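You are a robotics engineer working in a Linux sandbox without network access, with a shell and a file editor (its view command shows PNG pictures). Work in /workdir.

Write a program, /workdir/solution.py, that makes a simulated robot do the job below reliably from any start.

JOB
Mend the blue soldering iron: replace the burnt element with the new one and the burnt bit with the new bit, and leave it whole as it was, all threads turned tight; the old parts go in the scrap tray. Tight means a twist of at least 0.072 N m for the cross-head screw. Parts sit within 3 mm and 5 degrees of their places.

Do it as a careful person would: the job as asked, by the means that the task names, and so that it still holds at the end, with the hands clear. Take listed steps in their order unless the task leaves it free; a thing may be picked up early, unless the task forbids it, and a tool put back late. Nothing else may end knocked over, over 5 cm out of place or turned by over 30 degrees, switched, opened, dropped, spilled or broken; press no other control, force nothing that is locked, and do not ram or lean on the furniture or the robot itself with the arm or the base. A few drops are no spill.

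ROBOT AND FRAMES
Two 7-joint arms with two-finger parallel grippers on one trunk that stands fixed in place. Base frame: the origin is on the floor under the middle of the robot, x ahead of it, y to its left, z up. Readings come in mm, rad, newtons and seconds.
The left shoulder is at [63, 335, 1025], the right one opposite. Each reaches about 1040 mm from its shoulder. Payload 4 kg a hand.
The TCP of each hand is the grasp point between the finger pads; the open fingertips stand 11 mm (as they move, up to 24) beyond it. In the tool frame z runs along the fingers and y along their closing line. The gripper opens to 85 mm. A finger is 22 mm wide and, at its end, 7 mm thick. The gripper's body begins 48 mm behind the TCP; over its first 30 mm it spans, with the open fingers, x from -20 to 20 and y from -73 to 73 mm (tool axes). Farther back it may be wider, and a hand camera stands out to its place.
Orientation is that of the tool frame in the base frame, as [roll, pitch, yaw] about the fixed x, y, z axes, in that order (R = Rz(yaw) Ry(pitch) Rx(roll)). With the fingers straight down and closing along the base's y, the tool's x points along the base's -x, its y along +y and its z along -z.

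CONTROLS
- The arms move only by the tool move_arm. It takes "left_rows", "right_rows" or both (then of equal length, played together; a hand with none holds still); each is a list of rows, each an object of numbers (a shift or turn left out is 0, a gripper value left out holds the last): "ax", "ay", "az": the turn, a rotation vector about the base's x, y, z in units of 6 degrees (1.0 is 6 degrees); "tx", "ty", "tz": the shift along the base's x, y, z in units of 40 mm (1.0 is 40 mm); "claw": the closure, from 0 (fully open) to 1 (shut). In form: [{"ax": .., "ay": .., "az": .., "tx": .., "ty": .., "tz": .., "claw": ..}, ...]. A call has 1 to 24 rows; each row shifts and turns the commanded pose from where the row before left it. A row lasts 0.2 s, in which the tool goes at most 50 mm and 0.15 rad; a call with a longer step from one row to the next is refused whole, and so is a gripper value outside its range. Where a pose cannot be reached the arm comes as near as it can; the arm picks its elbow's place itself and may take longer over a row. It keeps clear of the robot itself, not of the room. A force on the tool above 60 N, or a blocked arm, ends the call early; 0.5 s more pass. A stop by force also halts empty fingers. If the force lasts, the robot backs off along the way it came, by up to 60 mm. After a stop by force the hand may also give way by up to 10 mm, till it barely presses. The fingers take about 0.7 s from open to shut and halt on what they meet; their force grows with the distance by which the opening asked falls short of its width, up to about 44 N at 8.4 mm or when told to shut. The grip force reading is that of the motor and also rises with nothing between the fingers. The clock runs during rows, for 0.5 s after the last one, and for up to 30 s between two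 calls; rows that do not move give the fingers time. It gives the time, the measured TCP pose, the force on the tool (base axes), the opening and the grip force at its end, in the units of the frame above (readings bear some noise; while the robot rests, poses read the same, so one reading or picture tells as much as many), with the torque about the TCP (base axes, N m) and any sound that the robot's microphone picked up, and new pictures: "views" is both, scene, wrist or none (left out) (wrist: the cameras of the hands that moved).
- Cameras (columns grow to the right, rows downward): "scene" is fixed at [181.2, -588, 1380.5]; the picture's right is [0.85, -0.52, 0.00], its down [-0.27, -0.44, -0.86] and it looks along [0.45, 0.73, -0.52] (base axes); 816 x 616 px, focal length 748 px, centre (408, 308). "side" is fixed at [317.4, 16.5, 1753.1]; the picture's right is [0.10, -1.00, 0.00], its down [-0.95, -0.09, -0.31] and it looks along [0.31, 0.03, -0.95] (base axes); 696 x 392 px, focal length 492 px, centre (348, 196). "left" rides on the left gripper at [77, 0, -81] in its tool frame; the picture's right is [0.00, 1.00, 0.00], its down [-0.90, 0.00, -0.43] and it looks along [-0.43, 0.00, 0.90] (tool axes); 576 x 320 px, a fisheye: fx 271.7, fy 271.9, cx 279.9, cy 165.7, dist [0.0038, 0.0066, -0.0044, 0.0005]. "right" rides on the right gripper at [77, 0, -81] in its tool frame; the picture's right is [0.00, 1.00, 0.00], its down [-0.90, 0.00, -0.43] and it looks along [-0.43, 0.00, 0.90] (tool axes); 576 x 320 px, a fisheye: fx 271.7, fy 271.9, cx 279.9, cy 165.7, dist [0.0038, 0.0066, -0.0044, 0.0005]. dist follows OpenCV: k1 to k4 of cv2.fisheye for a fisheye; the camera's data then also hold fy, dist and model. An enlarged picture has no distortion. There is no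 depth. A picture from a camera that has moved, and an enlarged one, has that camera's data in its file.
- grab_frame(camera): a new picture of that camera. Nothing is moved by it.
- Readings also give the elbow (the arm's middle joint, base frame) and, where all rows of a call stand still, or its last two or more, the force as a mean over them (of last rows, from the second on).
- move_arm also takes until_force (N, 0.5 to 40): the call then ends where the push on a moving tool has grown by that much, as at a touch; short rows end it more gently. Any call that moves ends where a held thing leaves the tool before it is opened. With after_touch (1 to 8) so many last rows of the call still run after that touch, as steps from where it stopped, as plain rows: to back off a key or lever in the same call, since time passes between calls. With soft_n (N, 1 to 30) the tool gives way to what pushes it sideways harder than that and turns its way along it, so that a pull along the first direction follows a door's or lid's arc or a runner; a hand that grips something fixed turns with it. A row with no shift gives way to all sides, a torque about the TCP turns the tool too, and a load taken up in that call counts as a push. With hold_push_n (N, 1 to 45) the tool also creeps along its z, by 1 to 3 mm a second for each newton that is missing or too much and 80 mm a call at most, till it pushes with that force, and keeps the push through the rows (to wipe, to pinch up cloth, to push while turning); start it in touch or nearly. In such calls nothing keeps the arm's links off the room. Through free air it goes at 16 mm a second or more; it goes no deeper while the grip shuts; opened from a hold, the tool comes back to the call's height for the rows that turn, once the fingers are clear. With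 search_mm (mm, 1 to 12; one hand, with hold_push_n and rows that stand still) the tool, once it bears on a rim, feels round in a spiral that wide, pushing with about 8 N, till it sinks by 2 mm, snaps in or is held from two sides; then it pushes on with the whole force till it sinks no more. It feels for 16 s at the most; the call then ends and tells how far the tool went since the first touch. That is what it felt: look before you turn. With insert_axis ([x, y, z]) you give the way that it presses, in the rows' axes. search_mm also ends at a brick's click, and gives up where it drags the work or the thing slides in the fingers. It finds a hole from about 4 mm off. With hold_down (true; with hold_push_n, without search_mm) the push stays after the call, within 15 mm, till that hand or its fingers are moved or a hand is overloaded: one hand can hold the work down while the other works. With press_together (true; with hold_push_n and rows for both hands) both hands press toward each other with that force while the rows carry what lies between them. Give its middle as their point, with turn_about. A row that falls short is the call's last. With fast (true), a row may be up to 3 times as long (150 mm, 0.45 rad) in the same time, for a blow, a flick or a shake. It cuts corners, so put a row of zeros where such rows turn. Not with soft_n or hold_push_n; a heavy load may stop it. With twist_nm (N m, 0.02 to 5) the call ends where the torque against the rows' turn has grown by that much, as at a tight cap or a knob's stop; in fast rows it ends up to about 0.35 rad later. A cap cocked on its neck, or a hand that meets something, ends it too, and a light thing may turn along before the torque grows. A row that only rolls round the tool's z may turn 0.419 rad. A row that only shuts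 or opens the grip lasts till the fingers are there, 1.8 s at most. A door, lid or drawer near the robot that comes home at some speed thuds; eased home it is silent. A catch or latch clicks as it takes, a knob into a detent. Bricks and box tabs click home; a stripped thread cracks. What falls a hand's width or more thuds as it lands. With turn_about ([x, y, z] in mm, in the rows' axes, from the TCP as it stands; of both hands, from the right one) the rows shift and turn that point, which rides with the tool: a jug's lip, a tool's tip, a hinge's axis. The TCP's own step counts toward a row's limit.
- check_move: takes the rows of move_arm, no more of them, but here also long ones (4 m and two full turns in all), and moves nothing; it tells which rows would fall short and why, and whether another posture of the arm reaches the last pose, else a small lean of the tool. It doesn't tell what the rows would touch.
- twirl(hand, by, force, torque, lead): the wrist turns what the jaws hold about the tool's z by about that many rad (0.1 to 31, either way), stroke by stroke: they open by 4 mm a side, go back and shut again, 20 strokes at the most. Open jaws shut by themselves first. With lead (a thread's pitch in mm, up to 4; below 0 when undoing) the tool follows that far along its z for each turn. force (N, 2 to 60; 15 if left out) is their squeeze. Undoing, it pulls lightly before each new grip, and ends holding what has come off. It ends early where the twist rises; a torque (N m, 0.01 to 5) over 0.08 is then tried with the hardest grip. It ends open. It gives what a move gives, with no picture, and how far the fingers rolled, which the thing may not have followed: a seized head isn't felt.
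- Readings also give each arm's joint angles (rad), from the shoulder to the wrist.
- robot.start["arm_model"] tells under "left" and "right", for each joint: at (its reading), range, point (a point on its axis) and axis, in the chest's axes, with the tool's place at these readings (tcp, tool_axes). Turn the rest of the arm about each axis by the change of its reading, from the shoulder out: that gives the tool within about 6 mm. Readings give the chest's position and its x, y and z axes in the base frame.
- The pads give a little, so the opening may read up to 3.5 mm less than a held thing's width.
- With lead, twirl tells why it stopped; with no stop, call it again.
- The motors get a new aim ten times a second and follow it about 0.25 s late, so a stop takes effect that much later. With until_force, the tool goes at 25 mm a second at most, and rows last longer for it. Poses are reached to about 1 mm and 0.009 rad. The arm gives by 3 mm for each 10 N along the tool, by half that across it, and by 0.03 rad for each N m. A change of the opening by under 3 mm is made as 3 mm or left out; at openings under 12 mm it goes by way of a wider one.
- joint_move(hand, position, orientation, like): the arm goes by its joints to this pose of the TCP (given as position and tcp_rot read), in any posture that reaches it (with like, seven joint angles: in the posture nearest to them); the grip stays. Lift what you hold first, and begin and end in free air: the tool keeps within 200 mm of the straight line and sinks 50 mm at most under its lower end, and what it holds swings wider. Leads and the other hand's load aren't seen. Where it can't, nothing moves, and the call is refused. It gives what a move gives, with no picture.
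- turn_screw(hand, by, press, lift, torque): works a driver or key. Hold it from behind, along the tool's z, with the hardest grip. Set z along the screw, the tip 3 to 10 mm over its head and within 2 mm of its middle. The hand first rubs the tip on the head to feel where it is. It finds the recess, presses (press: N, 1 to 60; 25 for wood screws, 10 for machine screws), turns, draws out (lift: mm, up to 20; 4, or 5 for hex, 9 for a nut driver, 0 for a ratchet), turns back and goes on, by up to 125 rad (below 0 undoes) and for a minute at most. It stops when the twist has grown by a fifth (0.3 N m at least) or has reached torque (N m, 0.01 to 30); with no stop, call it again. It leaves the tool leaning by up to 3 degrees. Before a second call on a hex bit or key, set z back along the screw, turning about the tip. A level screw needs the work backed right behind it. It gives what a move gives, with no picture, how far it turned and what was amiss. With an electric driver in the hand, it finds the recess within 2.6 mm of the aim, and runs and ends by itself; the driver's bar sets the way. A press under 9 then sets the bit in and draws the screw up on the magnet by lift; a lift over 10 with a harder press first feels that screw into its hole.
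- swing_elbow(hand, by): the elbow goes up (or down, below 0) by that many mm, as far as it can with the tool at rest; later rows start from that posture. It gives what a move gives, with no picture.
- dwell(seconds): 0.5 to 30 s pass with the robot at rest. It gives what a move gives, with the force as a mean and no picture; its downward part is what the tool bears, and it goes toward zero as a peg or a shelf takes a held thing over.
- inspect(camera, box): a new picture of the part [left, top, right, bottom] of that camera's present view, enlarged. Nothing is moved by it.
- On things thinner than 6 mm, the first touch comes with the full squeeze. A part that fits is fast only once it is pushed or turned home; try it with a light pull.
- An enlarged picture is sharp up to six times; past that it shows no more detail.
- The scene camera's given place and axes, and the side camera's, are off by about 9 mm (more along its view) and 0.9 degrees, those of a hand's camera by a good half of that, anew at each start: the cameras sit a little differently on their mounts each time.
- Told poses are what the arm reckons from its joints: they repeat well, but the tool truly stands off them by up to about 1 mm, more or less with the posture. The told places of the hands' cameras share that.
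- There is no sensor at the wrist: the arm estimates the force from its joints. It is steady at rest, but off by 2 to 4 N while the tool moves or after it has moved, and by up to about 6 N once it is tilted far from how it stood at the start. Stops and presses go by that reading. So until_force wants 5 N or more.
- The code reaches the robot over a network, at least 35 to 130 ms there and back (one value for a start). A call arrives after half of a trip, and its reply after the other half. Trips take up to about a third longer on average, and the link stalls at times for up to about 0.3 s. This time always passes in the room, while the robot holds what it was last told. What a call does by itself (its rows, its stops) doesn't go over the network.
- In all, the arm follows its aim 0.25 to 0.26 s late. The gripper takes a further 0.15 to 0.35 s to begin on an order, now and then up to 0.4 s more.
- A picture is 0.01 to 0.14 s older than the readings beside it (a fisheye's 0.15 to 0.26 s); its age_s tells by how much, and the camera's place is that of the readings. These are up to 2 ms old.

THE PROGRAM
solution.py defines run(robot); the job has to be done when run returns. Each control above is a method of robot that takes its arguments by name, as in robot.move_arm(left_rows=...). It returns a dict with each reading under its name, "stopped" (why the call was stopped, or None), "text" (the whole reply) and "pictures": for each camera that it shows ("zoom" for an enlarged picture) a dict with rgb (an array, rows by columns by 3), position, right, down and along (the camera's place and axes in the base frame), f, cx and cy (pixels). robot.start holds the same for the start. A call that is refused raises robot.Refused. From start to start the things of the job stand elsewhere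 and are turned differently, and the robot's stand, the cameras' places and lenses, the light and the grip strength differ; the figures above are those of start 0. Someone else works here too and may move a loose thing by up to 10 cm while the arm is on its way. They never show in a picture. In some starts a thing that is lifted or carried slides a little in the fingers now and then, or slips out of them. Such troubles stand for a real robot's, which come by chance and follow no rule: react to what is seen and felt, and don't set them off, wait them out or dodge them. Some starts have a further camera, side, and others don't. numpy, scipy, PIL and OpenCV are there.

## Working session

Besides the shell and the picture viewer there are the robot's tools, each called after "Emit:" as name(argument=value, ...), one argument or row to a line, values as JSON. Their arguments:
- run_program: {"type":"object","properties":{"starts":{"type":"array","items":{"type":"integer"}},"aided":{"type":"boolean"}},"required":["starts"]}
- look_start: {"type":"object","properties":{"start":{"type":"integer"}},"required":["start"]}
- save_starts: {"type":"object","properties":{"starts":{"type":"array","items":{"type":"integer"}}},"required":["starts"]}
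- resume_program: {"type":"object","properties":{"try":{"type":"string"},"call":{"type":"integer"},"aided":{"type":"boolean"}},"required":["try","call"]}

Start 0 reads:
time_s: 0.0
left_position: [327.8, 184.2, 1197.8]
left_tcp_rot: [-3.142, -0.001, 3.14]
left_wrist_force: [-0.2, 0.0, 0.1]
left_moment: [0.0, -0.04, 0.03]
left_gripper_width: 85.2
left_gripper_force: 0.0
left_joint angles: [0.51, -0.009, 0.016, 1.381, 0.0, 1.77, 2.649]
left_elbow: [60.1, 336.0, 1445.9]
right_position: [368.3, -75.0, 1192.9]
right_tcp_rot: [-3.138, -0.002, -3.14]
right_wrist_force: [0.0, 0.0, 0.0]
right_moment: [-0.01, 0.0, -0.01]
right_gripper_width: 85.2
right_gripper_force: 0.1
right_joint angles: [0.665, 0.227, -0.033, 1.129, 0.009, 1.791, 2.447]
right_elbow: [136.8, -276.1, 1435.1]
chest position: [-0.0, -0.0, 1024.7]
chest axes: [[1.0, -0.0002, 0.0], [0.0002, 1.0, 0.0], [0.0, 0.0, 1.0]]
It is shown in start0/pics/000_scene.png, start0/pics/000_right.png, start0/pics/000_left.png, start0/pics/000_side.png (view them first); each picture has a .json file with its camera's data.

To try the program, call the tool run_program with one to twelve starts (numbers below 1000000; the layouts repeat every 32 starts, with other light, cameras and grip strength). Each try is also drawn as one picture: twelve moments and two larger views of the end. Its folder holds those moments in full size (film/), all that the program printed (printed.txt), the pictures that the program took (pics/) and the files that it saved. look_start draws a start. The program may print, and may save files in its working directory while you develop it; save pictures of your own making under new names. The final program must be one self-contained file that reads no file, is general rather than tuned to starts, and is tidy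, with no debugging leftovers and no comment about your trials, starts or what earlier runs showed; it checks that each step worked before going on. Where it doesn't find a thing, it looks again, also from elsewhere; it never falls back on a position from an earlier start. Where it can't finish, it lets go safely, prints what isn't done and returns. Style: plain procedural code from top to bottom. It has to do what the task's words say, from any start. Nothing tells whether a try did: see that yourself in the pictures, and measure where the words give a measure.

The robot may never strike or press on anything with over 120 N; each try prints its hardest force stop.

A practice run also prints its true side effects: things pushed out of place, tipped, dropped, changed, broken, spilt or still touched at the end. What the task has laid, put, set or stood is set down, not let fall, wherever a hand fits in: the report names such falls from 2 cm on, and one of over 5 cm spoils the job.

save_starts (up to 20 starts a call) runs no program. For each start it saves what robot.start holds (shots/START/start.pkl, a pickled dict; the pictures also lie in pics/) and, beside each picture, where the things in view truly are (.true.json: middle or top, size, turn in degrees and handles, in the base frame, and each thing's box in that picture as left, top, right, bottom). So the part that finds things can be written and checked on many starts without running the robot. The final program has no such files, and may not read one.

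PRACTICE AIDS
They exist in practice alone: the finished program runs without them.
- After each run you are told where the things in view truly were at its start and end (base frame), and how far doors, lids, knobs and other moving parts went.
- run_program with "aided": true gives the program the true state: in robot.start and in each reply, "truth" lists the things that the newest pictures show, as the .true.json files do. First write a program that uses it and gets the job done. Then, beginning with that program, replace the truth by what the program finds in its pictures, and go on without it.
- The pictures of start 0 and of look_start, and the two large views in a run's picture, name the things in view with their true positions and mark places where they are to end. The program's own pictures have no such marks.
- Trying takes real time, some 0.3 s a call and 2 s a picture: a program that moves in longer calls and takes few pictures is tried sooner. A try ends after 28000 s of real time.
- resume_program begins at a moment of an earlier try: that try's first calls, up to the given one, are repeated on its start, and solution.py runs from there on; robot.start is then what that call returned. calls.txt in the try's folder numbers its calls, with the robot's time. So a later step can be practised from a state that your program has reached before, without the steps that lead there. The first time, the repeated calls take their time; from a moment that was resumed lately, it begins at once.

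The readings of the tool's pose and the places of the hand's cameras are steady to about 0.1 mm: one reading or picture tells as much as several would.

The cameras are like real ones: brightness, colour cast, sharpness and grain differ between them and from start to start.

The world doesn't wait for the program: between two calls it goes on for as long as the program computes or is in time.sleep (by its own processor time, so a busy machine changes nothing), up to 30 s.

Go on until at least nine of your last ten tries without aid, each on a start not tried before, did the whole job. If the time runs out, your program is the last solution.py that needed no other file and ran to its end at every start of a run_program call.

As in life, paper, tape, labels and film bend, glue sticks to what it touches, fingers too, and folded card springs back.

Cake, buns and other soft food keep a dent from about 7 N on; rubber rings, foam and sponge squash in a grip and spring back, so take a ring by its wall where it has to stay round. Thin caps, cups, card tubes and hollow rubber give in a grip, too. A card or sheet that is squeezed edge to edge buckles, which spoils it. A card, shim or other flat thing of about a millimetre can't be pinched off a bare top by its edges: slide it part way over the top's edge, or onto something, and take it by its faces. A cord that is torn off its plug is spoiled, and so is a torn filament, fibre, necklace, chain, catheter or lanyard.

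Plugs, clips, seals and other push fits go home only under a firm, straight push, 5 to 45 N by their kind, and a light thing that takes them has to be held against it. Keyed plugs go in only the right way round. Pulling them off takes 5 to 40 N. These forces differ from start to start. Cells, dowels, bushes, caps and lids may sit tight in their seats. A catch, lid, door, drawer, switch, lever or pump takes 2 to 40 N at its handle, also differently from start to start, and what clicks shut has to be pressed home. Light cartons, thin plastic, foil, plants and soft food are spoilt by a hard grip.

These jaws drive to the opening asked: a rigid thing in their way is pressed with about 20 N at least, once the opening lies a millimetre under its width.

```bash
cd /workdir; ls -laR . | head -50; for f in start0/pics/*.json; do echo $f; cat $f; echo; done; nproc; free -g; python3 -V
```

```text
.:
total 16
drwxr-xr-x  4 agent agent 4096 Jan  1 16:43 .
drwxr-xr-x 22 root  root  4096 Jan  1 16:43 ..
drwxr-xr-x  2 agent agent 4096 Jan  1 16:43 pics
drwxr-xr-x  3 agent agent 4096 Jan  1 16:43 start0

./pics:
total 8
drwxr-xr-x 2 agent agent 4096 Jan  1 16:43 .
drwxr-xr-x 4 agent agent 4096 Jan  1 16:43 ..

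./start0:
total 12
drwxr-xr-x 3 agent agent 4096 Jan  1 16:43 .
drwxr-xr-x 4 agent agent 4096 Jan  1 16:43 ..
drwxr-xr-x 2 agent agent 4096 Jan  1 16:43 pics

./start0/pics:
total 1800
drwxr-xr-x 2 agent agent   4096 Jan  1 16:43 .
drwxr-xr-x 3 agent agent   4096 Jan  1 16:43 ..
-rw-r--r-- 1 agent agent    270 Jan  1  1970 000_left.json
-rw-r--r-- 1 agent agent 270549 Jan  1  1970 000_left.png
-rw-r--r-- 1 agent agent    271 Jan  1  1970 000_right.json
-rw-r--r-- 1 agent agent 267725 Jan  1  1970 000_right.png
-rw-r--r-- 1 agent agent    195 Jan  1  1970 000_scene.json
-rw-r--r-- 1 agent agent 828569 Jan  1  1970 000_scene.png
-rw-r--r-- 1 agent agent    193 Jan  1  1970 000_side.json
-rw-r--r-- 1 agent agent 441149 Jan  1  1970 000_side.png
start0/pics/000_left.json
{"position": [251.2, 184.9, 1278.7], "right": [-0.0001, 1.0, -0.0001], "down": [0.9031, 0.0002, 0.4293], "along": [0.4293, 0.0001, -0.9031], "f": 271.7, "cx": 279.9, "cy": 165.7, "fy": 271.9, "dist": [0.0038, 0.0066, -0.0044, 0.0005], "model": "fisheye", "age_s": 0.208}
start0/pics/000_right.json
{"position": [291.3, -75.3, 1274.9], "right": [-0.0028, 1.0, -0.0036], "down": [0.9032, 0.0041, 0.4291], "along": [0.4291, -0.0021, -0.9032], "f": 271.7, "cx": 279.9, "cy": 165.7, "fy": 271.9, "dist": [0.0038, 0.0066, -0.0044, 0.0005], "model": "fisheye", "age_s": 0.204}
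start0/pics/000_scene.json
{"position": [181.2, -588.0, 1380.5], "right": [0.8528, -0.5223, 0.0], "down": [-0.2701, -0.441, -0.8559], "along": [0.447, 0.7299, -0.5171], "f": 748.1, "cx": 408.0, "cy": 308.0, "age_s": 0.085}
start0/pics/000_side.json
{"position": [317.4, 16.5, 1753.1], "right": [0.095, -0.9955, 0.0], "down": [-0.9451, -0.0902, -0.314], "along": [0.3125, 0.0298, -0.9494], "f": 492.3, "cx": 348.0, "cy": 196.0, "age_s": 0.106}
2
               total        used        free      shared  buff/cache   available
Mem:               3           0           3           0           0           3
Swap:              0           0           0
Python 3.13.15
```

View /workdir/start0/pics/000_scene.png

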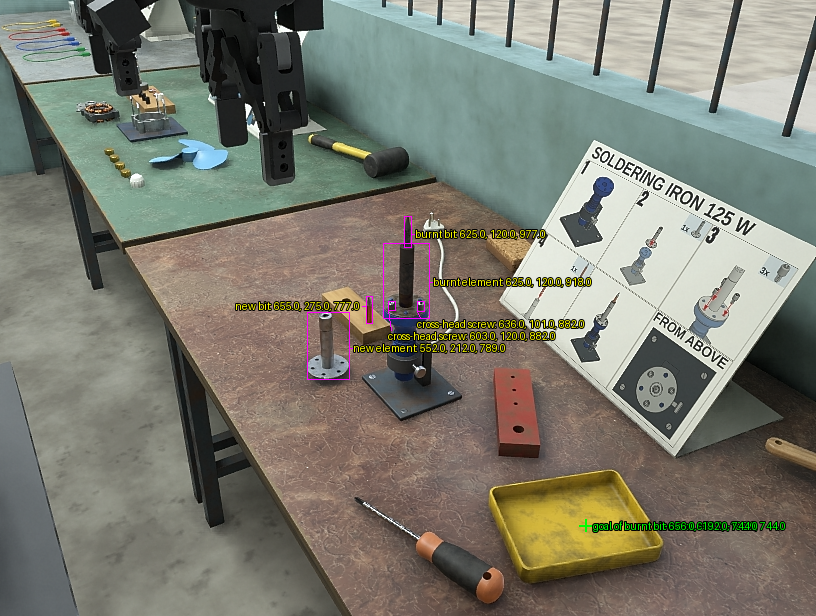

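View /workdir/start0/pics/000_right.png

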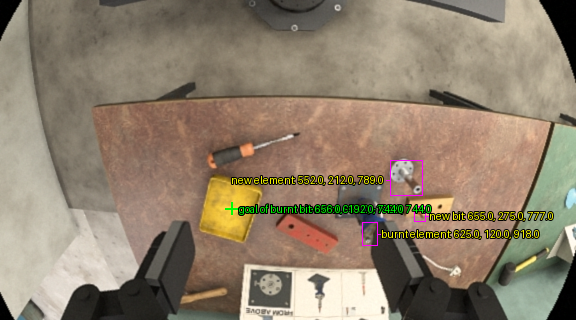

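View /workdir/start0/pics/000_left.png

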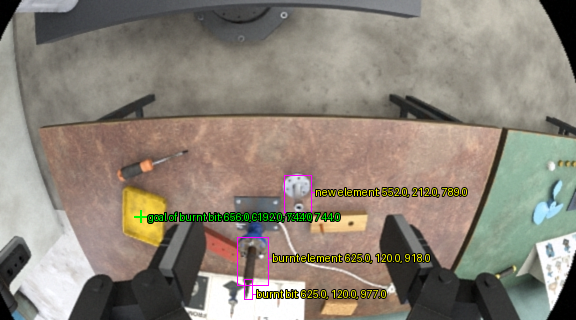

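View /workdir/start0/pics/000_side.png

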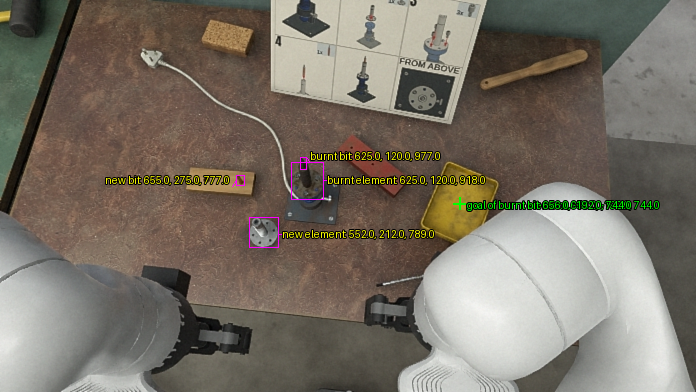

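Emit:
save_starts(
  starts=[0,1,2,3,4,5,6,7,8,9,10,11,12,13,14,15],
)

```text
shots/0: start.pkl, pics/000_scene.true.json, pics/000_right.true.json, pics/000_left.true.json, pics/000_side.true.json
shots/1: start.pkl, pics/000_scene.true.json, pics/000_right.true.json, pics/000_left.true.json, pics/000_side.true.json
shots/2: start.pkl, pics/000_scene.true.json, pics/000_right.true.json, pics/000_left.true.json, pics/000_side.true.json
shots/3: start.pkl, pics/000_scene.true.json, pics/000_right.true.json, pics/000_left.true.json, pics/000_side.true.json
shots/4: start.pkl, pics/000_scene.true.json, pics/000_right.true.json, pics/000_left.true.json, pics/000_side.true.json
shots/5: start.pkl, pics/000_scene.true.json, pics/000_right.true.json, pics/000_left.true.json, pics/000_side.true.json
shots/6: start.pkl, pics/000_scene.true.json, pics/000_right.true.json, pics/000_left.true.json, pics/000_side.true.json
shots/7: start.pkl, pics/000_scene.true.json, pics/000_right.true.json, pics/000_left.true.json, pics/000_side.true.json
shots/8: start.pkl, pics/000_scene.true.json, pics/000_right.true.json, pics/000_left.true.json, pics/000_side.true.json
shots/9: start.pkl, pics/000_scene.true.json, pics/000_right.true.json, pics/000_left.true.json, pics/000_side.true.json
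shots/10: start.pkl, pics/000_scene.true.json, pics/000_right.true.json, pics/000_left.true.json, pics/000_side.true.json
shots/11: start.pkl, pics/000_scene.true.json, pics/000_right.true.json, pics/000_left.true.json, pics/000_side.true.json
shots/12: start.pkl, pics/000_scene.true.json, pics/000_right.true.json, pics/000_left.true.json, pics/000_side.true.json
shots/13: start.pkl, pics/000_scene.true.json, pics/000_right.true.json, pics/000_left.true.json, pics/000_side.true.json
shots/14: start.pkl, pics/000_scene.true.json, pics/000_right.true.json, pics/000_left.true.json, pics/000_side.true.json
shots/15: start.pkl, pics/000_scene.true.json, pics/000_right.true.json, pics/000_left.true.json, pics/000_side.true.json
```

Emit:
look_start(
  start=1,
)

```text
time_s: 0.0
left_position: [309.3, 214.2, 1228.6]
left_tcp_rot: [3.142, 0.0, -3.141]
left_wrist_force: [-0.1, 0.1, -0.1]
left_moment: [-0.01, -0.01, 0.02]
left_gripper_width: 85.2
left_gripper_force: 0.0
left_joint angles: [1.129, -0.096, 0.607, 1.346, 0.058, 1.873, 2.634]
left_elbow: [49.9, 365.9, 1443.9]
right_position: [372.8, -53.1, 1208.8]
right_tcp_rot: [-3.141, 0.0, 3.14]
right_wrist_force: [0.1, 0.0, 0.1]
right_moment: [-0.01, 0.02, 0.0]
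right_gripper_width: 85.2
right_gripper_force: 0.1
right_joint angles: [0.705, 0.281, -0.026, 1.002, 0.007, 1.859, 2.412]
right_elbow: [151.9, -259.1, 1429.1]
chest position: [-0.1, 0.1, 1024.8]
chest axes: [[1.0, -0.0002, 0.0], [0.0002, 1.0, 0.0], [0.0, 0.0, 1.0]]
pictures: runs/002_start1/pics/000_scene.png, runs/002_start1/pics/000_right.png, runs/002_start1/pics/000_left.png, runs/002_start1/pics/000_side.png
```

```bash
cd /workdir; ls shots/0 shots/0/pics; cat shots/0/pics/000_scene.true.json; echo; cat shots/0/pics/000_side.true.json; python3 -c "
import pickle
s=pickle.load(open('shots/0/start.pkl','rb'))
for k,v in s.items():
    if k=='pictures':
        for c,p in v.items(): print(c,{a:(b if a!='rgb' else b.shape) for a,b in p.items()})
    else: print(k,':',v)
"; pip list 2>/dev/null
```

```text
shots/0:
pics
start.pkl

shots/0/pics:
000_left.json
000_left.png
000_left.true.json
000_right.json
000_right.png
000_right.true.json
000_scene.json
000_scene.png
000_scene.true.json
000_side.json
000_side.png
000_side.true.json
{"time_s": 0.0, "things": [{"name": "new element", "centre": [552.0, 212.0, 789.0], "size": [60.0, 60.0, 99.0], "yaw": 19.0, "tilt": 0, "foot_top_z": [740.0, 839.0], "box": [307, 312, 349, 379]}, {"name": "new bit", "centre": [655.0, 275.0, 777.0], "size": [8.0, 8.0, 62.0], "yaw": -89.0, "tilt": 0, "foot_top_z": [746.0, 808.0], "box": [366, 296, 372, 323]}, {"name": "cross-head screw", "centre": [636.0, 101.0, 882.0], "size": [9.0, 9.0, 19.0], "yaw": -90.0, "tilt": 0, "foot_top_z": [872.0, 891.0], "box": [417, 301, 424, 311]}, {"name": "cross-head screw", "centre": [603.0, 120.0, 882.0], "size": [9.0, 9.0, 19.0], "yaw": -90.0, "tilt": 0, "foot_top_z": [872.0, 891.0], "box": [388, 301, 395, 310]}, {"name": "burnt element", "centre": [625.0, 120.0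, 918.0], "size": [60.0, 60.0, 99.0], "yaw": -90.0, "tilt": 0, "foot_top_z": [869.0, 968.0], "box": [383, 243, 429, 318]}, {"name": "burnt bit", "centre": [625.0, 120.0, 977.0], "size": [8.0, 8.0, 62.0], "yaw": -90.0, "tilt": 0, "foot_top_z": [946.0, 1008.0], "box": [404, 216, 411, 247]}, {"name": "iron scrap", "top": [656.0, -192.0, 744.0], "size": [114.0, 154.0], "yaw": -108.0}]}
{"time_s": 0.0, "things": [{"name": "new element", "centre": [552.0, 212.0, 789.0], "size": [60.0, 60.0, 99.0], "yaw": 19.0, "tilt": 0, "foot_top_z": [740.0, 839.0], "box": [249, 217, 278, 247]}, {"name": "new bit", "centre": [655.0, 275.0, 777.0], "size": [8.0, 8.0, 62.0], "yaw": -89.0, "tilt": 0, "foot_top_z": [746.0, 808.0], "box": [236, 175, 244, 185]}, {"name": "cross-head screw", "centre": [636.0, 101.0, 882.0], "size": [9.0, 9.0, 19.0], "yaw": -90.0, "tilt": 0, "foot_top_z": [872.0, 891.0]}, {"name": "cross-head screw", "centre": [603.0, 120.0, 882.0], "size": [9.0, 9.0, 19.0], "yaw": -90.0, "tilt": 0, "foot_top_z": [872.0, 891.0]}, {"name": "burnt element", "centre": [625.0, 120.0, 918.0], "size": [60.0, 60.0, 99.0], "yaw": -90.0, "tilt": 0, "foot_top_z": [869.0, 968.0], "box": [291, 162, 323, 199]}, {"name": "burnt bit", "centre": [625.0, 120.0, 977.0], "size": [8.0, 8.0, 62.0], "yaw": -90.0, "tilt": 0, "foot_top_z": [946.0, 1008.0], "box": [300, 157, 306, 169]}, {"name": "iron scrap", "top": [656.0, -192.0, 744.0], "size": [114.0, 154.0], "yaw": -108.0}]}stopped : None
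text : time_s: 0.0
left_position: [327.8, 184.2, 1197.8]
left_tcp_rot: [-3.142, -0.001, 3.14]
left_wrist_force: [-0.2, 0.0, 0.1]
left_moment: [0.0, -0.04, 0.03]
left_gripper_width: 85.2
left_gripper_force: 0.0
left_joint angles: [0.51, -0.009, 0.016, 1.381, 0.0, 1.77, 2.649]
left_elbow: [60.1, 336.0, 1445.9]
right_position: [368.3, -75.0, 1192.9]
right_tcp_rot: [-3.138, -0.002, -3.14]
right_wrist_force: [0.0, 0.0, 0.0]
right_moment: [-0.01, 0.0, -0.01]
right_gripper_width: 85.2
right_gripper_force: 0.1
right_joint angles: [0.665, 0.227, -0.033, 1.129, 0.009, 1.791, 2.447]
right_elbow: [136.8, -276.1, 1435.1]
chest position: [-0.0, -0.0, 1024.7]
chest axes: [[1.0, -0.0002, 0.0], [0.0002, 1.0, 0.0], [0.0, 0.0, 1.0]]
time_s : 0.0
left_position : [327.8, 184.2, 1197.8]
left_tcp_rot : [-3.142, -0.001, 3.14]
left_wrist_force : [-0.2, 0.0, 0.1]
left_moment : [0.0, -0.04, 0.03]
left_gripper_width : 85.2
left_gripper_force : 0.0
left_joint angles : [0.51, -0.009, 0.016, 1.381, 0.0, 1.77, 2.649]
left_elbow : [60.1, 336.0, 1445.9]
right_position : [368.3, -75.0, 1192.9]
right_tcp_rot : [-3.138, -0.002, -3.14]
right_wrist_force : [0.0, 0.0, 0.0]
right_moment : [-0.01, 0.0, -0.01]
right_gripper_width : 85.2
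right_gripper_force : 0.1
right_joint angles : [0.665, 0.227, -0.033, 1.129, 0.009, 1.791, 2.447]
right_elbow : [136.8, -276.1, 1435.1]
chest position : [-0.0, -0.0, 1024.7]
chest axes : [[1.0, -0.0002, 0.0], [0.0002, 1.0, 0.0], [0.0, 0.0, 1.0]]
scene {'position': array([ 181.2, -588. , 1380.5]), 'right': array([ 0.8528, -0.5223,  0.    ]), 'down': array([-0.2701, -0.441 , -0.8559]), 'along': array([ 0.447 ,  0.7299, -0.5171]), 'f': 748.1, 'cx': 408.0, 'cy': 308.0, 'age_s': 0.085, 'rgb': (616, 816, 3)}
right {'position': array([ 291.3,  -75.3, 1274.9]), 'right': array([-0.0028,  1.    , -0.0036]), 'down': array([0.9032, 0.0041, 0.4291]), 'along': array([ 0.4291, -0.0021, -0.9032]), 'f': 271.7, 'cx': 279.9, 'cy': 165.7, 'fy': 271.9, 'dist': array([ 0.0038,  0.0066, -0.0044,  0.0005]), 'model': 'fisheye', 'age_s': 0.204, 'rgb': (320, 576, 3)}
left {'position': array([ 251.2,  184.9, 1278.7]), 'right': array([-1.e-04,  1.e+00, -1.e-04]), 'down': array([9.031e-01, 2.000e-04, 4.293e-01]), 'along': array([ 4.293e-01,  1.000e-04, -9.031e-01]), 'f': 271.7, 'cx': 279.9, 'cy': 165.7, 'fy': 271.9, 'dist': array([ 0.0038,  0.0066, -0.0044,  0.0005]), 'model': 'fisheye', 'age_s': 0.208, 'rgb': (320, 576, 3)}
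side {'position': array([ 317.4,   16.5, 1753.1]), 'right': array([ 0.095 , -0.9955,  0.    ]), 'down': array([-0.9451, -0.0902, -0.314 ]), 'along': array([ 0.3125,  0.0298, -0.9494]), 'f': 492.3, 'cx': 348.0, 'cy': 196.0, 'age_s': 0.106, 'rgb': (392, 696, 3)}
arm_model : {'left': {'at': [0.51016, -0.00785, 0.01623, 1.38108, -0.00017, 1.76941, 2.64871], 'range': [[-3.05433, 3.05433], [-2.19911, 2.19911], [-3.05433, 3.05433], [0.03491, 2.53073], [-3.05433, 3.05433], [-2.04204, 2.04204], [-3.05433, 3.05433]], 'point': [[60.0, 330.0, -128.4], [62.6, 334.7, 0.0], [64.3, 341.1, 210.4], [59.8, 336.3, 420.7], [236.7, 233.8, 461.7], [328.1, 184.4, 482.5], [327.9, 184.3, 315.0]], 'axis': [[0.0, 0.0, -1.0], [0.4883, 0.8727, 0.0], [-0.0069, 0.0039, 1.0], [0.474, 0.8805, -0.0001], [0.8634, -0.4648, 0.1964], [0.474, 0.8805, -0.0003], [-0.001, 0.0002, -1.0]], 'slides': [False, False, False, False, False, False, False], 'tcp': [327.7, 184.3, 173.0], 'tool_axes': [[-1.0, 0.0011, 0.001], [0.0011, 1.0, 0.0002], [-0.001, 0.0002, -1.0]]}, 'right': {'at': [0.66532, 0.22619, -0.03368, 1.12853, 0.0096, 1.79001, 2.44695], 'range': [[-3.05433, 3.05433], [-2.19911, 2.19911], [-3.05433, 3.05433], [0.03491, 2.53073], [-3.05433, 3.05433], [-2.04204, 2.04204], [-3.05433, 3.05433]], 'point': [[60.0, -330.0, -128.4], [63.3, -334.2, 0.0], [104.4, -310.1, 205.0], [137.4, -276.1, 410.1], [289.5, -140.6, 454.8], [368.7, -74.1, 477.5], [368.4, -74.5, 310.1]], 'axis': [[0.0, 0.0, 1.0], [-0.6174, 0.7867, 0.0], [-0.1765, -0.1385, -0.9745], [-0.6429, 0.7659, 0.0076], [-0.7492, -0.6267, -0.2144], [-0.6413, 0.7673, -0.0018], [0.0013, 0.0034, 1.0]], 'slides': [False, False, False, False, False, False, False], 'tcp': [368.2, -75.0, 168.0], 'tool_axes': [[-1.0, -0.0016, 0.0013], [-0.0016, 1.0, -0.0034], [-0.0013, -0.0034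, -1.0]]}}
```

View /workdir/runs/002_start1/pics/000_scene.png

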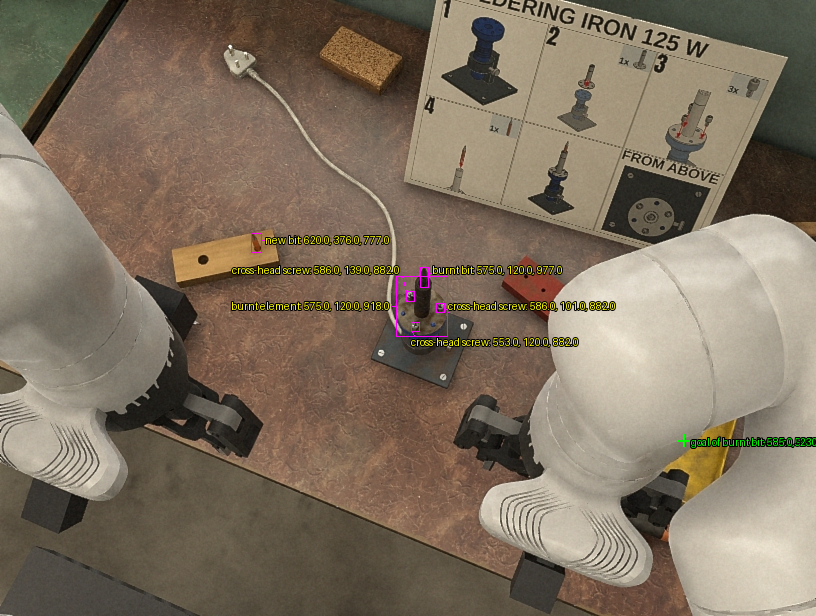

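Emit:
save_starts(
  starts=[16,17,18,19,20,21,22,23,24,25,26,27,28,29,30,31],
)

```text
shots/16: start.pkl, pics/000_scene.true.json, pics/000_right.true.json, pics/000_left.true.json, pics/000_side.true.json
shots/17: start.pkl, pics/000_scene.true.json, pics/000_right.true.json, pics/000_left.true.json, pics/000_side.true.json
shots/18: start.pkl, pics/000_scene.true.json, pics/000_right.true.json, pics/000_left.true.json, pics/000_side.true.json
shots/19: start.pkl, pics/000_scene.true.json, pics/000_right.true.json, pics/000_left.true.json, pics/000_side.true.json
shots/20: start.pkl, pics/000_scene.true.json, pics/000_right.true.json, pics/000_left.true.json, pics/000_side.true.json
shots/21: start.pkl, pics/000_scene.true.json, pics/000_right.true.json, pics/000_left.true.json, pics/000_side.true.json
shots/22: start.pkl, pics/000_scene.true.json, pics/000_right.true.json, pics/000_left.true.json, pics/000_side.true.json
shots/23: start.pkl, pics/000_scene.true.json, pics/000_right.true.json, pics/000_left.true.json, pics/000_side.true.json
shots/24: start.pkl, pics/000_scene.true.json, pics/000_right.true.json, pics/000_left.true.json, pics/000_side.true.json
shots/25: start.pkl, pics/000_scene.true.json, pics/000_right.true.json, pics/000_left.true.json, pics/000_side.true.json
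shots/26: start.pkl, pics/000_scene.true.json, pics/000_right.true.json, pics/000_left.true.json, pics/000_side.true.json
shots/27: start.pkl, pics/000_scene.true.json, pics/000_right.true.json, pics/000_left.true.json, pics/000_side.true.json
shots/28: start.pkl, pics/000_scene.true.json, pics/000_right.true.json, pics/000_left.true.json, pics/000_side.true.json
shots/29: start.pkl, pics/000_scene.true.json, pics/000_right.true.json, pics/000_left.true.json, pics/000_side.true.json
shots/30: start.pkl, pics/000_scene.true.json, pics/000_right.true.json, pics/000_left.true.json, pics/000_side.true.json
shots/31: start.pkl, pics/000_scene.true.json, pics/000_right.true.json, pics/000_left.true.json, pics/000_side.true.json
```

```bash
cd /workdir; mkdir -p tmp; cat > tools_sheet.py <<'E'
import sys
from PIL import Image
def sheet(files,out,cols,w):
    ims=[Image.open(f).convert('RGB') for f in files]
    ims=[im.resize((w,int(im.height*w/im.width)),Image.LANCZOS) for im in ims]
    h=max(i.height for i in ims)
    rows=(len(ims)+cols-1)//cols
    S=Image.new('RGB',(cols*w,rows*h))
    for i,im in enumerate(ims): S.paste(im,((i%cols)*w,(i//cols)*h))
    S.save(out)
if __name__=='__main__':
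    sheet(sys.argv[4:],sys.argv[1],int(sys.argv[2]),int(sys.argv[3]))
E
python3 tools_sheet.py tmp/a.png 4 490 $(for i in $(seq 0 15); do echo shots/$i/pics/000_scene.png; done)
python3 - <<'E'
import json,pickle,glob
for i in range(32):
    try: s=pickle.load(open(f'shots/{i}/start.pkl','rb'))
    except Exception as e: print(e); continue
    T={}
    for f in glob.glob(f'shots/{i}/pics/*.true.json'):
        for t in json.load(open(f))['things']:
            T[(t['name'],tuple(t.get('centre',t.get('top'))))]=t
    print(i,list(s['pictures']),s['pictures']['scene']['position'],s['pictures']['scene']['rgb'].shape,s['pictures']['left']['rgb'].shape,s['pictures']['left']['f'],s['pictures']['left'].get('model'), s['chest position'])
    print('    ',[(k[0],k[1],t['yaw']) for k,t in sorted(T.items())])
E
```

```text
0 ['scene', 'right', 'left', 'side'] [ 181.2 -588.  1380.5] (616, 816, 3) (320, 576, 3) 271.7 fisheye [-0.0, -0.0, 1024.7]
     [('burnt bit', (625.0, 120.0, 977.0), -90.0), ('burnt element', (625.0, 120.0, 918.0), -90.0), ('cross-head screw', (603.0, 120.0, 882.0), -90.0), ('cross-head screw', (636.0, 101.0, 882.0), -90.0), ('iron scrap', (656.0, -192.0, 744.0), -108.0), ('new bit', (655.0, 275.0, 777.0), -89.0), ('new element', (552.0, 212.0, 789.0), 19.0)]
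1 ['scene', 'right', 'left', 'side'] [ 222.7    9.2 1822.3] (616, 816, 3) (320, 576, 3) 271.7 fisheye [-0.1, 0.1, 1024.8]
     [('burnt bit', (575.0, 120.0, 977.0), -90.0), ('burnt element', (575.0, 120.0, 918.0), -90.0), ('cross-head screw', (553.0, 120.0, 882.0), -90.0), ('cross-head screw', (586.0, 101.0, 882.0), -90.0), ('cross-head screw', (586.0, 139.0, 882.0), -90.0), ('iron scrap', (585.0, -230.0, 744.0), -90.0), ('new bit', (620.0, 376.0, 777.0), -55.0), ('new element', (452.0, 423.0, 760.0), 107.0)]
2 ['scene', 'right', 'left', 'side'] [ 249.4 -913.4 1211.3] (616, 816, 3) (320, 576, 3) 271.7 fisheye [0.0, -0.1, 1024.9]
     [('burnt bit', (625.0, 20.0, 977.0), -90.0), ('burnt element', (625.0, 20.0, 918.0), -90.0), ('cross screwdriver', (516.0, -214.0, 755.0), 99.0), ('cross-head screw', (603.0, 20.0, 882.0), -90.0), ('cross-head screw', (636.0, 1.0, 882.0), -90.0), ('iron scrap', (693.0, -386.0, 744.0), -103.0), ('new bit', (604.0, 243.0, 777.0), -119.0), ('new element', (527.0, 131.0, 789.0), 70.0)]
3 ['scene', 'right', 'left', 'side'] [ 158.1  555.3 1480.6] (616, 816, 3) (320, 576, 3) 271.7 fisheye [0.1, 0.0, 1025.1]
     [('burnt bit', (675.0, 70.0, 977.0), -90.0), ('burnt element', (675.0, 70.0, 918.0), -90.0), ('cross screwdriver', (540.0, -126.0, 755.0), 65.0), ('cross-head screw', (653.0, 70.0, 882.0), -90.0), ('cross-head screw', (686.0, 89.0, 882.0), -90.0), ('iron scrap', (730.0, -316.0, 744.0), -81.0), ('new bit', (683.0, 296.0, 777.0), -83.0), ('new element', (550.0, 232.0, 789.0), -80.0)]
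4 ['scene', 'right', 'left', 'side'] [   3.6  541.  1452.7] (616, 816, 3) (320, 576, 3) 271.7 fisheye [-0.1, 0.0, 1024.8]
     [('burnt bit', (675.0, 70.0, 977.0), -90.0), ('burnt element', (675.0, 70.0, 918.0), -90.0), ('cross-head screw', (653.0, 70.0, 882.0), -90.0), ('cross-head screw', (686.0, 51.0, 882.0), -90.0), ('cross-head screw', (686.0, 89.0, 882.0), -90.0), ('iron scrap', (735.0, -302.0, 744.0), -72.0), ('new bit', (676.0, 250.0, 777.0), -124.0), ('new element', (553.0, 349.0, 789.0), 135.0)]
5 ['scene', 'right', 'left', 'side'] [ 450.5  576.6 1458.2] (616, 816, 3) (320, 576, 3) 271.7 fisheye [0.1, 0.2, 1024.7]
     [('burnt bit', (625.0, -30.0, 977.0), -90.0), ('burnt element', (625.0, -30.0, 918.0), -90.0), ('cross screwdriver', (493.0, -269.0, 755.0), 53.0), ('cross-head screw', (603.0, -30.0, 882.0), -90.0), ('cross-head screw', (636.0, -11.0, 882.0), -90.0), ('iron scrap', (712.0, -379.0, 744.0), -88.0), ('new bit', (568.0, 154.0, 777.0), -70.0), ('new element', (528.0, -9.0, 789.0), -20.0), ('screw block', (625.0, -197.0, 751.0), -81.0), ('spares block', (552.0, 196.0, 751.0), -70.0)]
6 ['scene', 'right', 'left', 'side'] [ 371.9  433.7 1660.9] (616, 816, 3) (320, 576, 3) 271.7 fisheye [-0.1, -0.1, 1025.0]
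     [('burnt bit', (675.0, 120.0, 977.0), -90.0), ('burnt element', (675.0, 120.0, 918.0), -90.0), ('cross screwdriver', (541.0, -86.0, 755.0), 84.0), ('cross-head screw', (653.0, 120.0, 882.0), -90.0), ('cross-head screw', (686.0, 139.0, 882.0), -90.0), ('iron scrap', (778.0, -277.0, 744.0), -76.0), ('new bit', (737.0, 257.0, 777.0), -107.0), ('new element', (612.0, 214.0, 789.0), 41.0)]
7 ['scene', 'right', 'left', 'side'] [ 183.3  702.6 1501.5] (616, 816, 3) (320, 576, 3) 271.7 fisheye [0.1, 0.1, 1025.1]
     [('burnt bit', (625.0, 70.0, 977.0), -90.0), ('burnt element', (625.0, 70.0, 918.0), -90.0), ('cross-head screw', (603.0, 70.0, 882.0), -90.0), ('cross-head screw', (636.0, 89.0, 882.0), -90.0), ('iron scrap', (652.0, -319.0, 744.0), -98.0), ('new bit', (530.0, 257.0, 777.0), -117.0), ('new element', (518.0, 376.0, 789.0), -45.0)]
8 ['scene', 'right', 'left', 'side'] [ 365.4 -155.3 1829.2] (616, 816, 3) (320, 576, 3) 271.7 fisheye [-0.1, 0.1, 1024.8]
     [('burnt bit', (675.0, 70.0, 977.0), -90.0), ('burnt element', (675.0, 70.0, 918.0), -90.0), ('cross-head screw', (653.0, 70.0, 882.0), -90.0), ('cross-head screw', (686.0, 51.0, 882.0), -90.0), ('iron scrap', (704.0, -324.0, 744.0), -117.0), ('new bit', (604.0, 260.0, 777.0), -124.0), ('new element', (556.0, 161.0, 789.0), -77.0)]
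9 ['scene', 'right', 'left', 'side'] [  93.5 -681.5 1512.5] (616, 816, 3) (320, 576, 3) 271.7 fisheye [0.0, 0.1, 1024.8]
     [('burnt bit', (575.0, 70.0, 977.0), -90.0), ('burnt element', (575.0, 70.0, 918.0), -90.0), ('cross-head screw', (553.0, 70.0, 882.0), -90.0), ('cross-head screw', (586.0, 51.0, 882.0), -90.0), ('iron scrap', (690.0, -332.0, 744.0), -110.0), ('new bit', (585.0, 279.0, 777.0), -87.0), ('new element', (467.0, 186.0, 789.0), 30.0)]
10 ['scene', 'right', 'left', 'side'] [  17.3 -720.1 1200.8] (616, 816, 3) (320, 576, 3) 271.7 fisheye [-0.0, -0.0, 1024.6]
     [('burnt bit', (625.0, 20.0, 977.0), -90.0), ('burnt element', (625.0, 20.0, 918.0), -90.0), ('cross screwdriver', (463.0, -213.0, 755.0), 96.0), ('cross-head screw', (603.0, 20.0, 882.0), -90.0), ('cross-head screw', (636.0, 1.0, 882.0), -90.0), ('iron scrap', (650.0, -343.0, 744.0), -108.0), ('new bit', (669.0, 166.0, 777.0), -53.0), ('new element', (544.0, 255.0, 789.0), -95.0)]
11 ['scene', 'right', 'left', 'side'] [ 926.1  453.8 1646. ] (616, 816, 3) (320, 576, 3) 271.7 fisheye [-0.0, 0.0, 1024.8]
     [('burnt bit', (575.0, 20.0, 977.0), -90.0), ('burnt element', (575.0, 20.0, 918.0), -90.0), ('cross screwdriver', (455.0, -132.0, 755.0), 79.0), ('cross-head screw', (553.0, 20.0, 882.0), -90.0), ('cross-head screw', (586.0, 1.0, 882.0), -90.0), ('cross-head screw', (586.0, 39.0, 882.0), -90.0), ('iron scrap', (608.0, -371.0, 744.0), -96.0), ('new bit', (555.0, 137.0, 777.0), -97.0), ('new element', (475.0, 339.0, 789.0), 179.0), ('spares block', (561.0, 182.0, 751.0), -97.0)]
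12 ['scene', 'right', 'left', 'side'] [ 223.3  544.6 1424. ] (616, 816, 3) (320, 576, 3) 271.7 fisheye [-0.0, 0.1, 1024.9]
     [('burnt bit', (625.0, 70.0, 977.0), -90.0), ('burnt element', (625.0, 70.0, 918.0), -90.0), ('cross-head screw', (603.0, 70.0, 882.0), -90.0), ('cross-head screw', (636.0, 89.0, 882.0), -90.0), ('iron scrap', (690.0, -310.0, 744.0), -95.0), ('new bit', (654.0, 182.0, 777.0), -81.0), ('new element', (528.0, 156.0, 789.0), 128.0)]
13 ['scene', 'right', 'left', 'side'] [ 238.5  660.9 1561. ] (616, 816, 3) (320, 576, 3) 271.7 fisheye [-0.1, -0.0, 1024.7]
     [('burnt bit', (575.0, 120.0, 977.0), -90.0), ('burnt element', (575.0, 120.0, 918.0), -90.0), ('cross-head screw', (553.0, 120.0, 882.0), -90.0), ('cross-head screw', (586.0, 139.0, 882.0), -90.0), ('iron scrap', (702.0, -274.0, 744.0), -80.0), ('new bit', (652.0, 305.0, 777.0), -95.0), ('new element', (450.0, 312.0, 789.0), -77.0)]
14 ['scene', 'right', 'left', 'side'] [ 219.4 -594.6 1496.7] (616, 816, 3) (320, 576, 3) 271.7 fisheye [0.0, -0.0, 1024.8]
     [('burnt bit', (575.0, 120.0, 977.0), -90.0), ('burnt element', (575.0, 120.0, 918.0), -90.0), ('cross-head screw', (553.0, 120.0, 882.0), -90.0), ('cross-head screw', (586.0, 101.0, 882.0), -90.0), ('iron scrap', (662.0, -170.0, 744.0), -118.0), ('new bit', (480.0, 274.0, 777.0), -65.0), ('new element', (479.0, 197.0, 789.0), -102.0)]
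15 ['scene', 'right', 'left', 'side'] [ 276.2 -605.3 1635.3] (616, 816, 3) (320, 576, 3) 271.7 fisheye [-0.1, -0.0, 1024.9]
     [('burnt bit', (625.0, 20.0, 977.0), -90.0), ('burnt element', (625.0, 20.0, 918.0), -90.0), ('cross-head screw', (603.0, 20.0, 882.0), -90.0), ('cross-head screw', (636.0, 1.0, 882.0), -90.0), ('iron scrap', (693.0, -293.0, 744.0), -60.0), ('new bit', (581.0, 217.0, 777.0), -121.0), ('new element', (506.0, 82.0, 789.0), -114.0)]
16 ['scene', 'right', 'left', 'side'] [ 236.4  646.2 1483.4] (616, 816, 3) (320, 576, 3) 271.7 fisheye [-0.0, -0.0, 1024.6]
     [('burnt bit', (575.0, 120.0, 977.0), -90.0), ('burnt element', (575.0, 120.0, 918.0), -90.0), ('cross-head screw', (553.0, 120.0, 882.0), -90.0), ('cross-head screw', (586.0, 139.0, 882.0), -90.0), ('iron scrap', (641.0, -285.0, 744.0), -107.0), ('new bit', (522.0, 296.0, 777.0), -74.0), ('new element', (433.0, 223.0, 760.0), 81.0)]
17 ['scene', 'right', 'left', 'side'] [ 385.4 -624.8 1679.5] (616, 816, 3) (320, 576, 3) 271.7 fisheye [-0.0, -0.0, 1025.0]
     [('burnt bit', (575.0, -30.0, 977.0), -90.0), ('burnt element', (575.0, -30.0, 918.0), -90.0), ('cross-head screw', (553.0, -30.0, 882.0), -90.0), ('cross-head screw', (586.0, -49.0, 882.0), -90.0), ('cross-head screw', (586.0, -11.0, 882.0), -90.0), ('iron scrap', (679.0, -379.0, 744.0), -79.0), ('new bit', (575.0, 121.0, 777.0), -125.0), ('new element', (525.0, 24.0, 789.0), -176.0), ('spares block', (601.0, 157.0, 751.0), -125.0)]
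18 ['scene', 'right', 'left', 'side'] [ 308.1 -201.3 1855.8] (616, 816, 3) (320, 576, 3) 271.7 fisheye [0.1, -0.1, 1024.8]
     [('burnt bit', (575.0, 20.0, 977.0), -90.0), ('burnt element', (575.0, 20.0, 918.0), -90.0), ('cross-head screw', (553.0, 20.0, 882.0), -90.0), ('cross-head screw', (586.0, 1.0, 882.0), -90.0), ('iron scrap', (652.0, -376.0, 744.0), -96.0), ('new bit', (622.0, 177.0, 777.0), -105.0), ('new element', (546.0, 307.0, 760.0), -113.0), ('spares block', (634.0, 221.0, 751.0), -105.0)]
19 ['scene', 'right', 'left', 'side'] [ 429.1  -51.6 1805.9] (616, 816, 3) (320, 576, 3) 271.7 fisheye [0.0, 0.3, 1024.8]
     [('burnt bit', (575.0, 20.0, 977.0), -90.0), ('burnt element', (575.0, 20.0, 918.0), -90.0), ('cross screwdriver', (446.0, -153.0, 755.0), 57.0), ('cross-head screw', (553.0, 20.0, 882.0), -90.0), ('cross-head screw', (586.0, 1.0, 882.0), -90.0), ('cross-head screw', (586.0, 39.0, 882.0), -90.0), ('iron scrap', (610.0, -368.0, 744.0), -75.0), ('new bit', (487.0, 91.0, 777.0), -86.0), ('new element', (657.0, -28.0, 789.0), -162.0)]
20 ['scene', 'right', 'left', 'side'] [ 397.  -646.3 1614.8] (616, 816, 3) (320, 576, 3) 271.7 fisheye [-0.2, 0.1, 1024.9]
     [('burnt bit', (625.0, -30.0, 977.0), -90.0), ('burnt element', (625.0, -30.0, 918.0), -90.0), ('cross-head screw', (603.0, -30.0, 882.0), -90.0), ('cross-head screw', (636.0, -49.0, 882.0), -90.0), ('cross-head screw', (636.0, -11.0, 882.0), -90.0), ('iron scrap', (703.0, -364.0, 744.0), -92.0), ('new bit', (554.0, 59.0, 777.0), -51.0), ('new element', (597.0, -95.0, 789.0), -93.0), ('spares block', (525.0, 94.0, 751.0), -51.0)]
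21 ['scene', 'right', 'left', 'side'] [ 481.5  567.5 1454.2] (616, 816, 3) (320, 576, 3) 271.7 fisheye [0.1, -0.1, 1024.9]
     [('burnt bit', (625.0, -30.0, 977.0), -90.0), ('burnt element', (625.0, -30.0, 918.0), -90.0), ('cross-head screw', (603.0, -30.0, 882.0), -90.0), ('cross-head screw', (636.0, -11.0, 882.0), -90.0), ('iron scrap', (721.0, -357.0, 744.0), -86.0), ('new bit', (689.0, 103.0, 777.0), -70.0), ('new element', (562.0, -30.0, 789.0), -128.0)]
22 ['scene', 'right', 'left', 'side'] [ 310.3  741.1 1429.5] (616, 816, 3) (320, 576, 3) 271.7 fisheye [-0.0, -0.1, 1024.7]
     [('burnt bit', (575.0, 120.0, 977.0), -90.0), ('burnt element', (575.0, 120.0, 918.0), -90.0), ('cross screwdriver', (456.0, -152.0, 755.0), 98.0), ('cross-head screw', (553.0, 120.0, 882.0), -90.0), ('cross-head screw', (586.0, 139.0, 882.0), -90.0), ('iron scrap', (602.0, -270.0, 744.0), -75.0), ('new bit', (599.0, 253.0, 777.0), -120.0), ('new element', (454.0, 298.0, 789.0), -143.0)]
23 ['scene', 'right', 'left', 'side'] [ 348.5  446.4 1627.2] (616, 816, 3) (320, 576, 3) 271.7 fisheye [-0.1, 0.1, 1024.9]
     [('burnt bit', (625.0, 70.0, 977.0), -90.0), ('burnt element', (625.0, 70.0, 918.0), -90.0), ('cross screwdriver', (481.0, -176.0, 755.0), 68.0), ('cross-head screw', (603.0, 70.0, 882.0), -90.0), ('cross-head screw', (636.0, 89.0, 882.0), -90.0), ('iron scrap', (667.0, -279.0, 744.0), -82.0), ('new bit', (489.0, 192.0, 777.0), -96.0), ('new element', (505.0, 102.0, 789.0), 81.0), ('spares block', (493.0, 237.0, 751.0), -96.0)]
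24 ['scene', 'right', 'left', 'side'] [ 369.2   16.2 1863.9] (616, 816, 3) (320, 576, 3) 271.7 fisheye [-0.0, 0.1, 1024.5]
     [('burnt bit', (675.0, 120.0, 977.0), -90.0), ('burnt element', (675.0, 120.0, 918.0), -90.0), ('cross-head screw', (653.0, 120.0, 882.0), -90.0), ('cross-head screw', (686.0, 101.0, 882.0), -90.0), ('cross-head screw', (686.0, 139.0, 882.0), -90.0), ('iron scrap', (774.0, -278.0, 744.0), -84.0), ('new bit', (610.0, 164.0, 777.0), -97.0), ('new element', (548.0, 336.0, 789.0), 172.0), ('spares block', (615.0, 209.0, 751.0), -97.0)]
25 ['scene', 'right', 'left', 'side'] [ 318.4 -230.7 1860.7] (616, 816, 3) (320, 576, 3) 271.7 fisheye [0.0, -0.1, 1024.9]
     [('burnt bit', (625.0, -30.0, 977.0), -90.0), ('burnt element', (625.0, -30.0, 918.0), -90.0), ('cross screwdriver', (561.0, -228.0, 755.0), 125.0), ('cross-head screw', (636.0, -49.0, 882.0), -90.0), ('cross-head screw', (636.0, -11.0, 882.0), -90.0), ('iron scrap', (778.0, -393.0, 744.0), -110.0), ('new bit', (681.0, 174.0, 777.0), -72.0), ('new element', (527.0, 274.0, 760.0), 77.0)]
26 ['scene', 'right', 'left', 'side'] [ 408.1  605.2 1443.1] (616, 816, 3) (320, 576, 3) 271.7 fisheye [0.1, -0.0, 1024.8]
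     [('burnt bit', (575.0, -30.0, 977.0), -90.0), ('burnt element', (575.0, -30.0, 918.0), -90.0), ('cross screwdriver', (470.0, -128.0, 755.0), 60.0), ('cross-head screw', (553.0, -30.0, 882.0), -90.0), ('cross-head screw', (586.0, -11.0, 882.0), -90.0), ('iron scrap', (675.0, -365.0, 744.0), -109.0), ('new bit', (667.0, 168.0, 777.0), -53.0), ('new element', (462.0, 78.0, 789.0), -134.0)]
27 ['scene', 'right', 'left', 'side'] [ 238.3  708.5 1553.5] (616, 816, 3) (320, 576, 3) 271.7 fisheye [-0.1, 0.1, 1024.8]
     [('burnt bit', (625.0, 170.0, 977.0), -90.0), ('burnt element', (625.0, 170.0, 918.0), -90.0), ('cross screwdriver', (492.0, -87.0, 755.0), 79.0), ('cross-head screw', (603.0, 170.0, 882.0), -90.0), ('cross-head screw', (636.0, 151.0, 882.0), -90.0), ('cross-head screw', (636.0, 189.0, 882.0), -90.0), ('iron scrap', (664.0, -231.0, 744.0), -121.0), ('new bit', (608.0, 345.0, 777.0), -118.0), ('new element', (500.0, 392.0, 789.0), -102.0)]
28 ['scene', 'right', 'left', 'side'] [ 358.4  617.8 1467.6] (616, 816, 3) (320, 576, 3) 271.7 fisheye [-0.0, -0.2, 1024.7]
     [('burnt bit', (625.0, 20.0, 977.0), -90.0), ('burnt element', (625.0, 20.0, 918.0), -90.0), ('cross-head screw', (603.0, 20.0, 882.0), -90.0), ('cross-head screw', (636.0, 39.0, 882.0), -90.0), ('iron scrap', (658.0, -377.0, 744.0), -96.0), ('new bit', (674.0, 222.0, 777.0), -69.0), ('new element', (601.0, 246.0, 789.0), -173.0), ('spares block', (658.0, 264.0, 751.0), -69.0)]
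29 ['scene', 'right', 'left', 'side'] [ 323.2   89.2 1900.1] (616, 816, 3) (320, 576, 3) 271.7 fisheye [-0.0, 0.1, 1024.9]
     [('burnt bit', (575.0, 70.0, 977.0), -90.0), ('burnt element', (575.0, 70.0, 918.0), -90.0), ('cross screwdriver', (400.0, -40.0, 755.0), 100.0), ('cross-head screw', (553.0, 70.0, 882.0), -90.0), ('cross-head screw', (586.0, 51.0, 882.0), -90.0), ('cross-head screw', (586.0, 89.0, 882.0), -90.0), ('iron scrap', (643.0, -321.0, 744.0), -109.0), ('new bit', (452.0, 185.0, 777.0), -111.0), ('new element', (473.0, 374.0, 789.0), 35.0), ('screw block', (667.0, -90.0, 751.0), -117.0)]
30 ['scene', 'right', 'left', 'side'] [ 305.9  458.1 1665.9] (616, 816, 3) (320, 576, 3) 271.7 fisheye [-0.1, 0.0, 1024.8]
     [('burnt bit', (625.0, 70.0, 977.0), -90.0), ('burnt element', (625.0, 70.0, 918.0), -90.0), ('cross screwdriver', (499.0, -156.0, 755.0), 87.0), ('cross-head screw', (603.0, 70.0, 882.0), -90.0), ('cross-head screw', (636.0, 89.0, 882.0), -90.0), ('iron scrap', (679.0, -315.0, 744.0), -80.0), ('new bit', (687.0, 287.0, 777.0), -108.0), ('new element', (561.0, 94.0, 789.0), 141.0)]
31 ['scene', 'right', 'left', 'side'] [ 215.9  668.2 1582.1] (616, 816, 3) (320, 576, 3) 271.7 fisheye [-0.1, -0.0, 1024.8]
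     [('burnt bit', (575.0, 70.0, 977.0), -90.0), ('burnt element', (575.0, 70.0, 918.0), -90.0), ('cross-head screw', (553.0, 70.0, 882.0), -90.0), ('cross-head screw', (586.0, 89.0, 882.0), -90.0), ('iron scrap', (648.0, -319.0, 744.0), -118.0), ('new bit', (572.0, 254.0, 777.0), -108.0), ('new element', (468.0, 372.0, 789.0), 169.0)]
```

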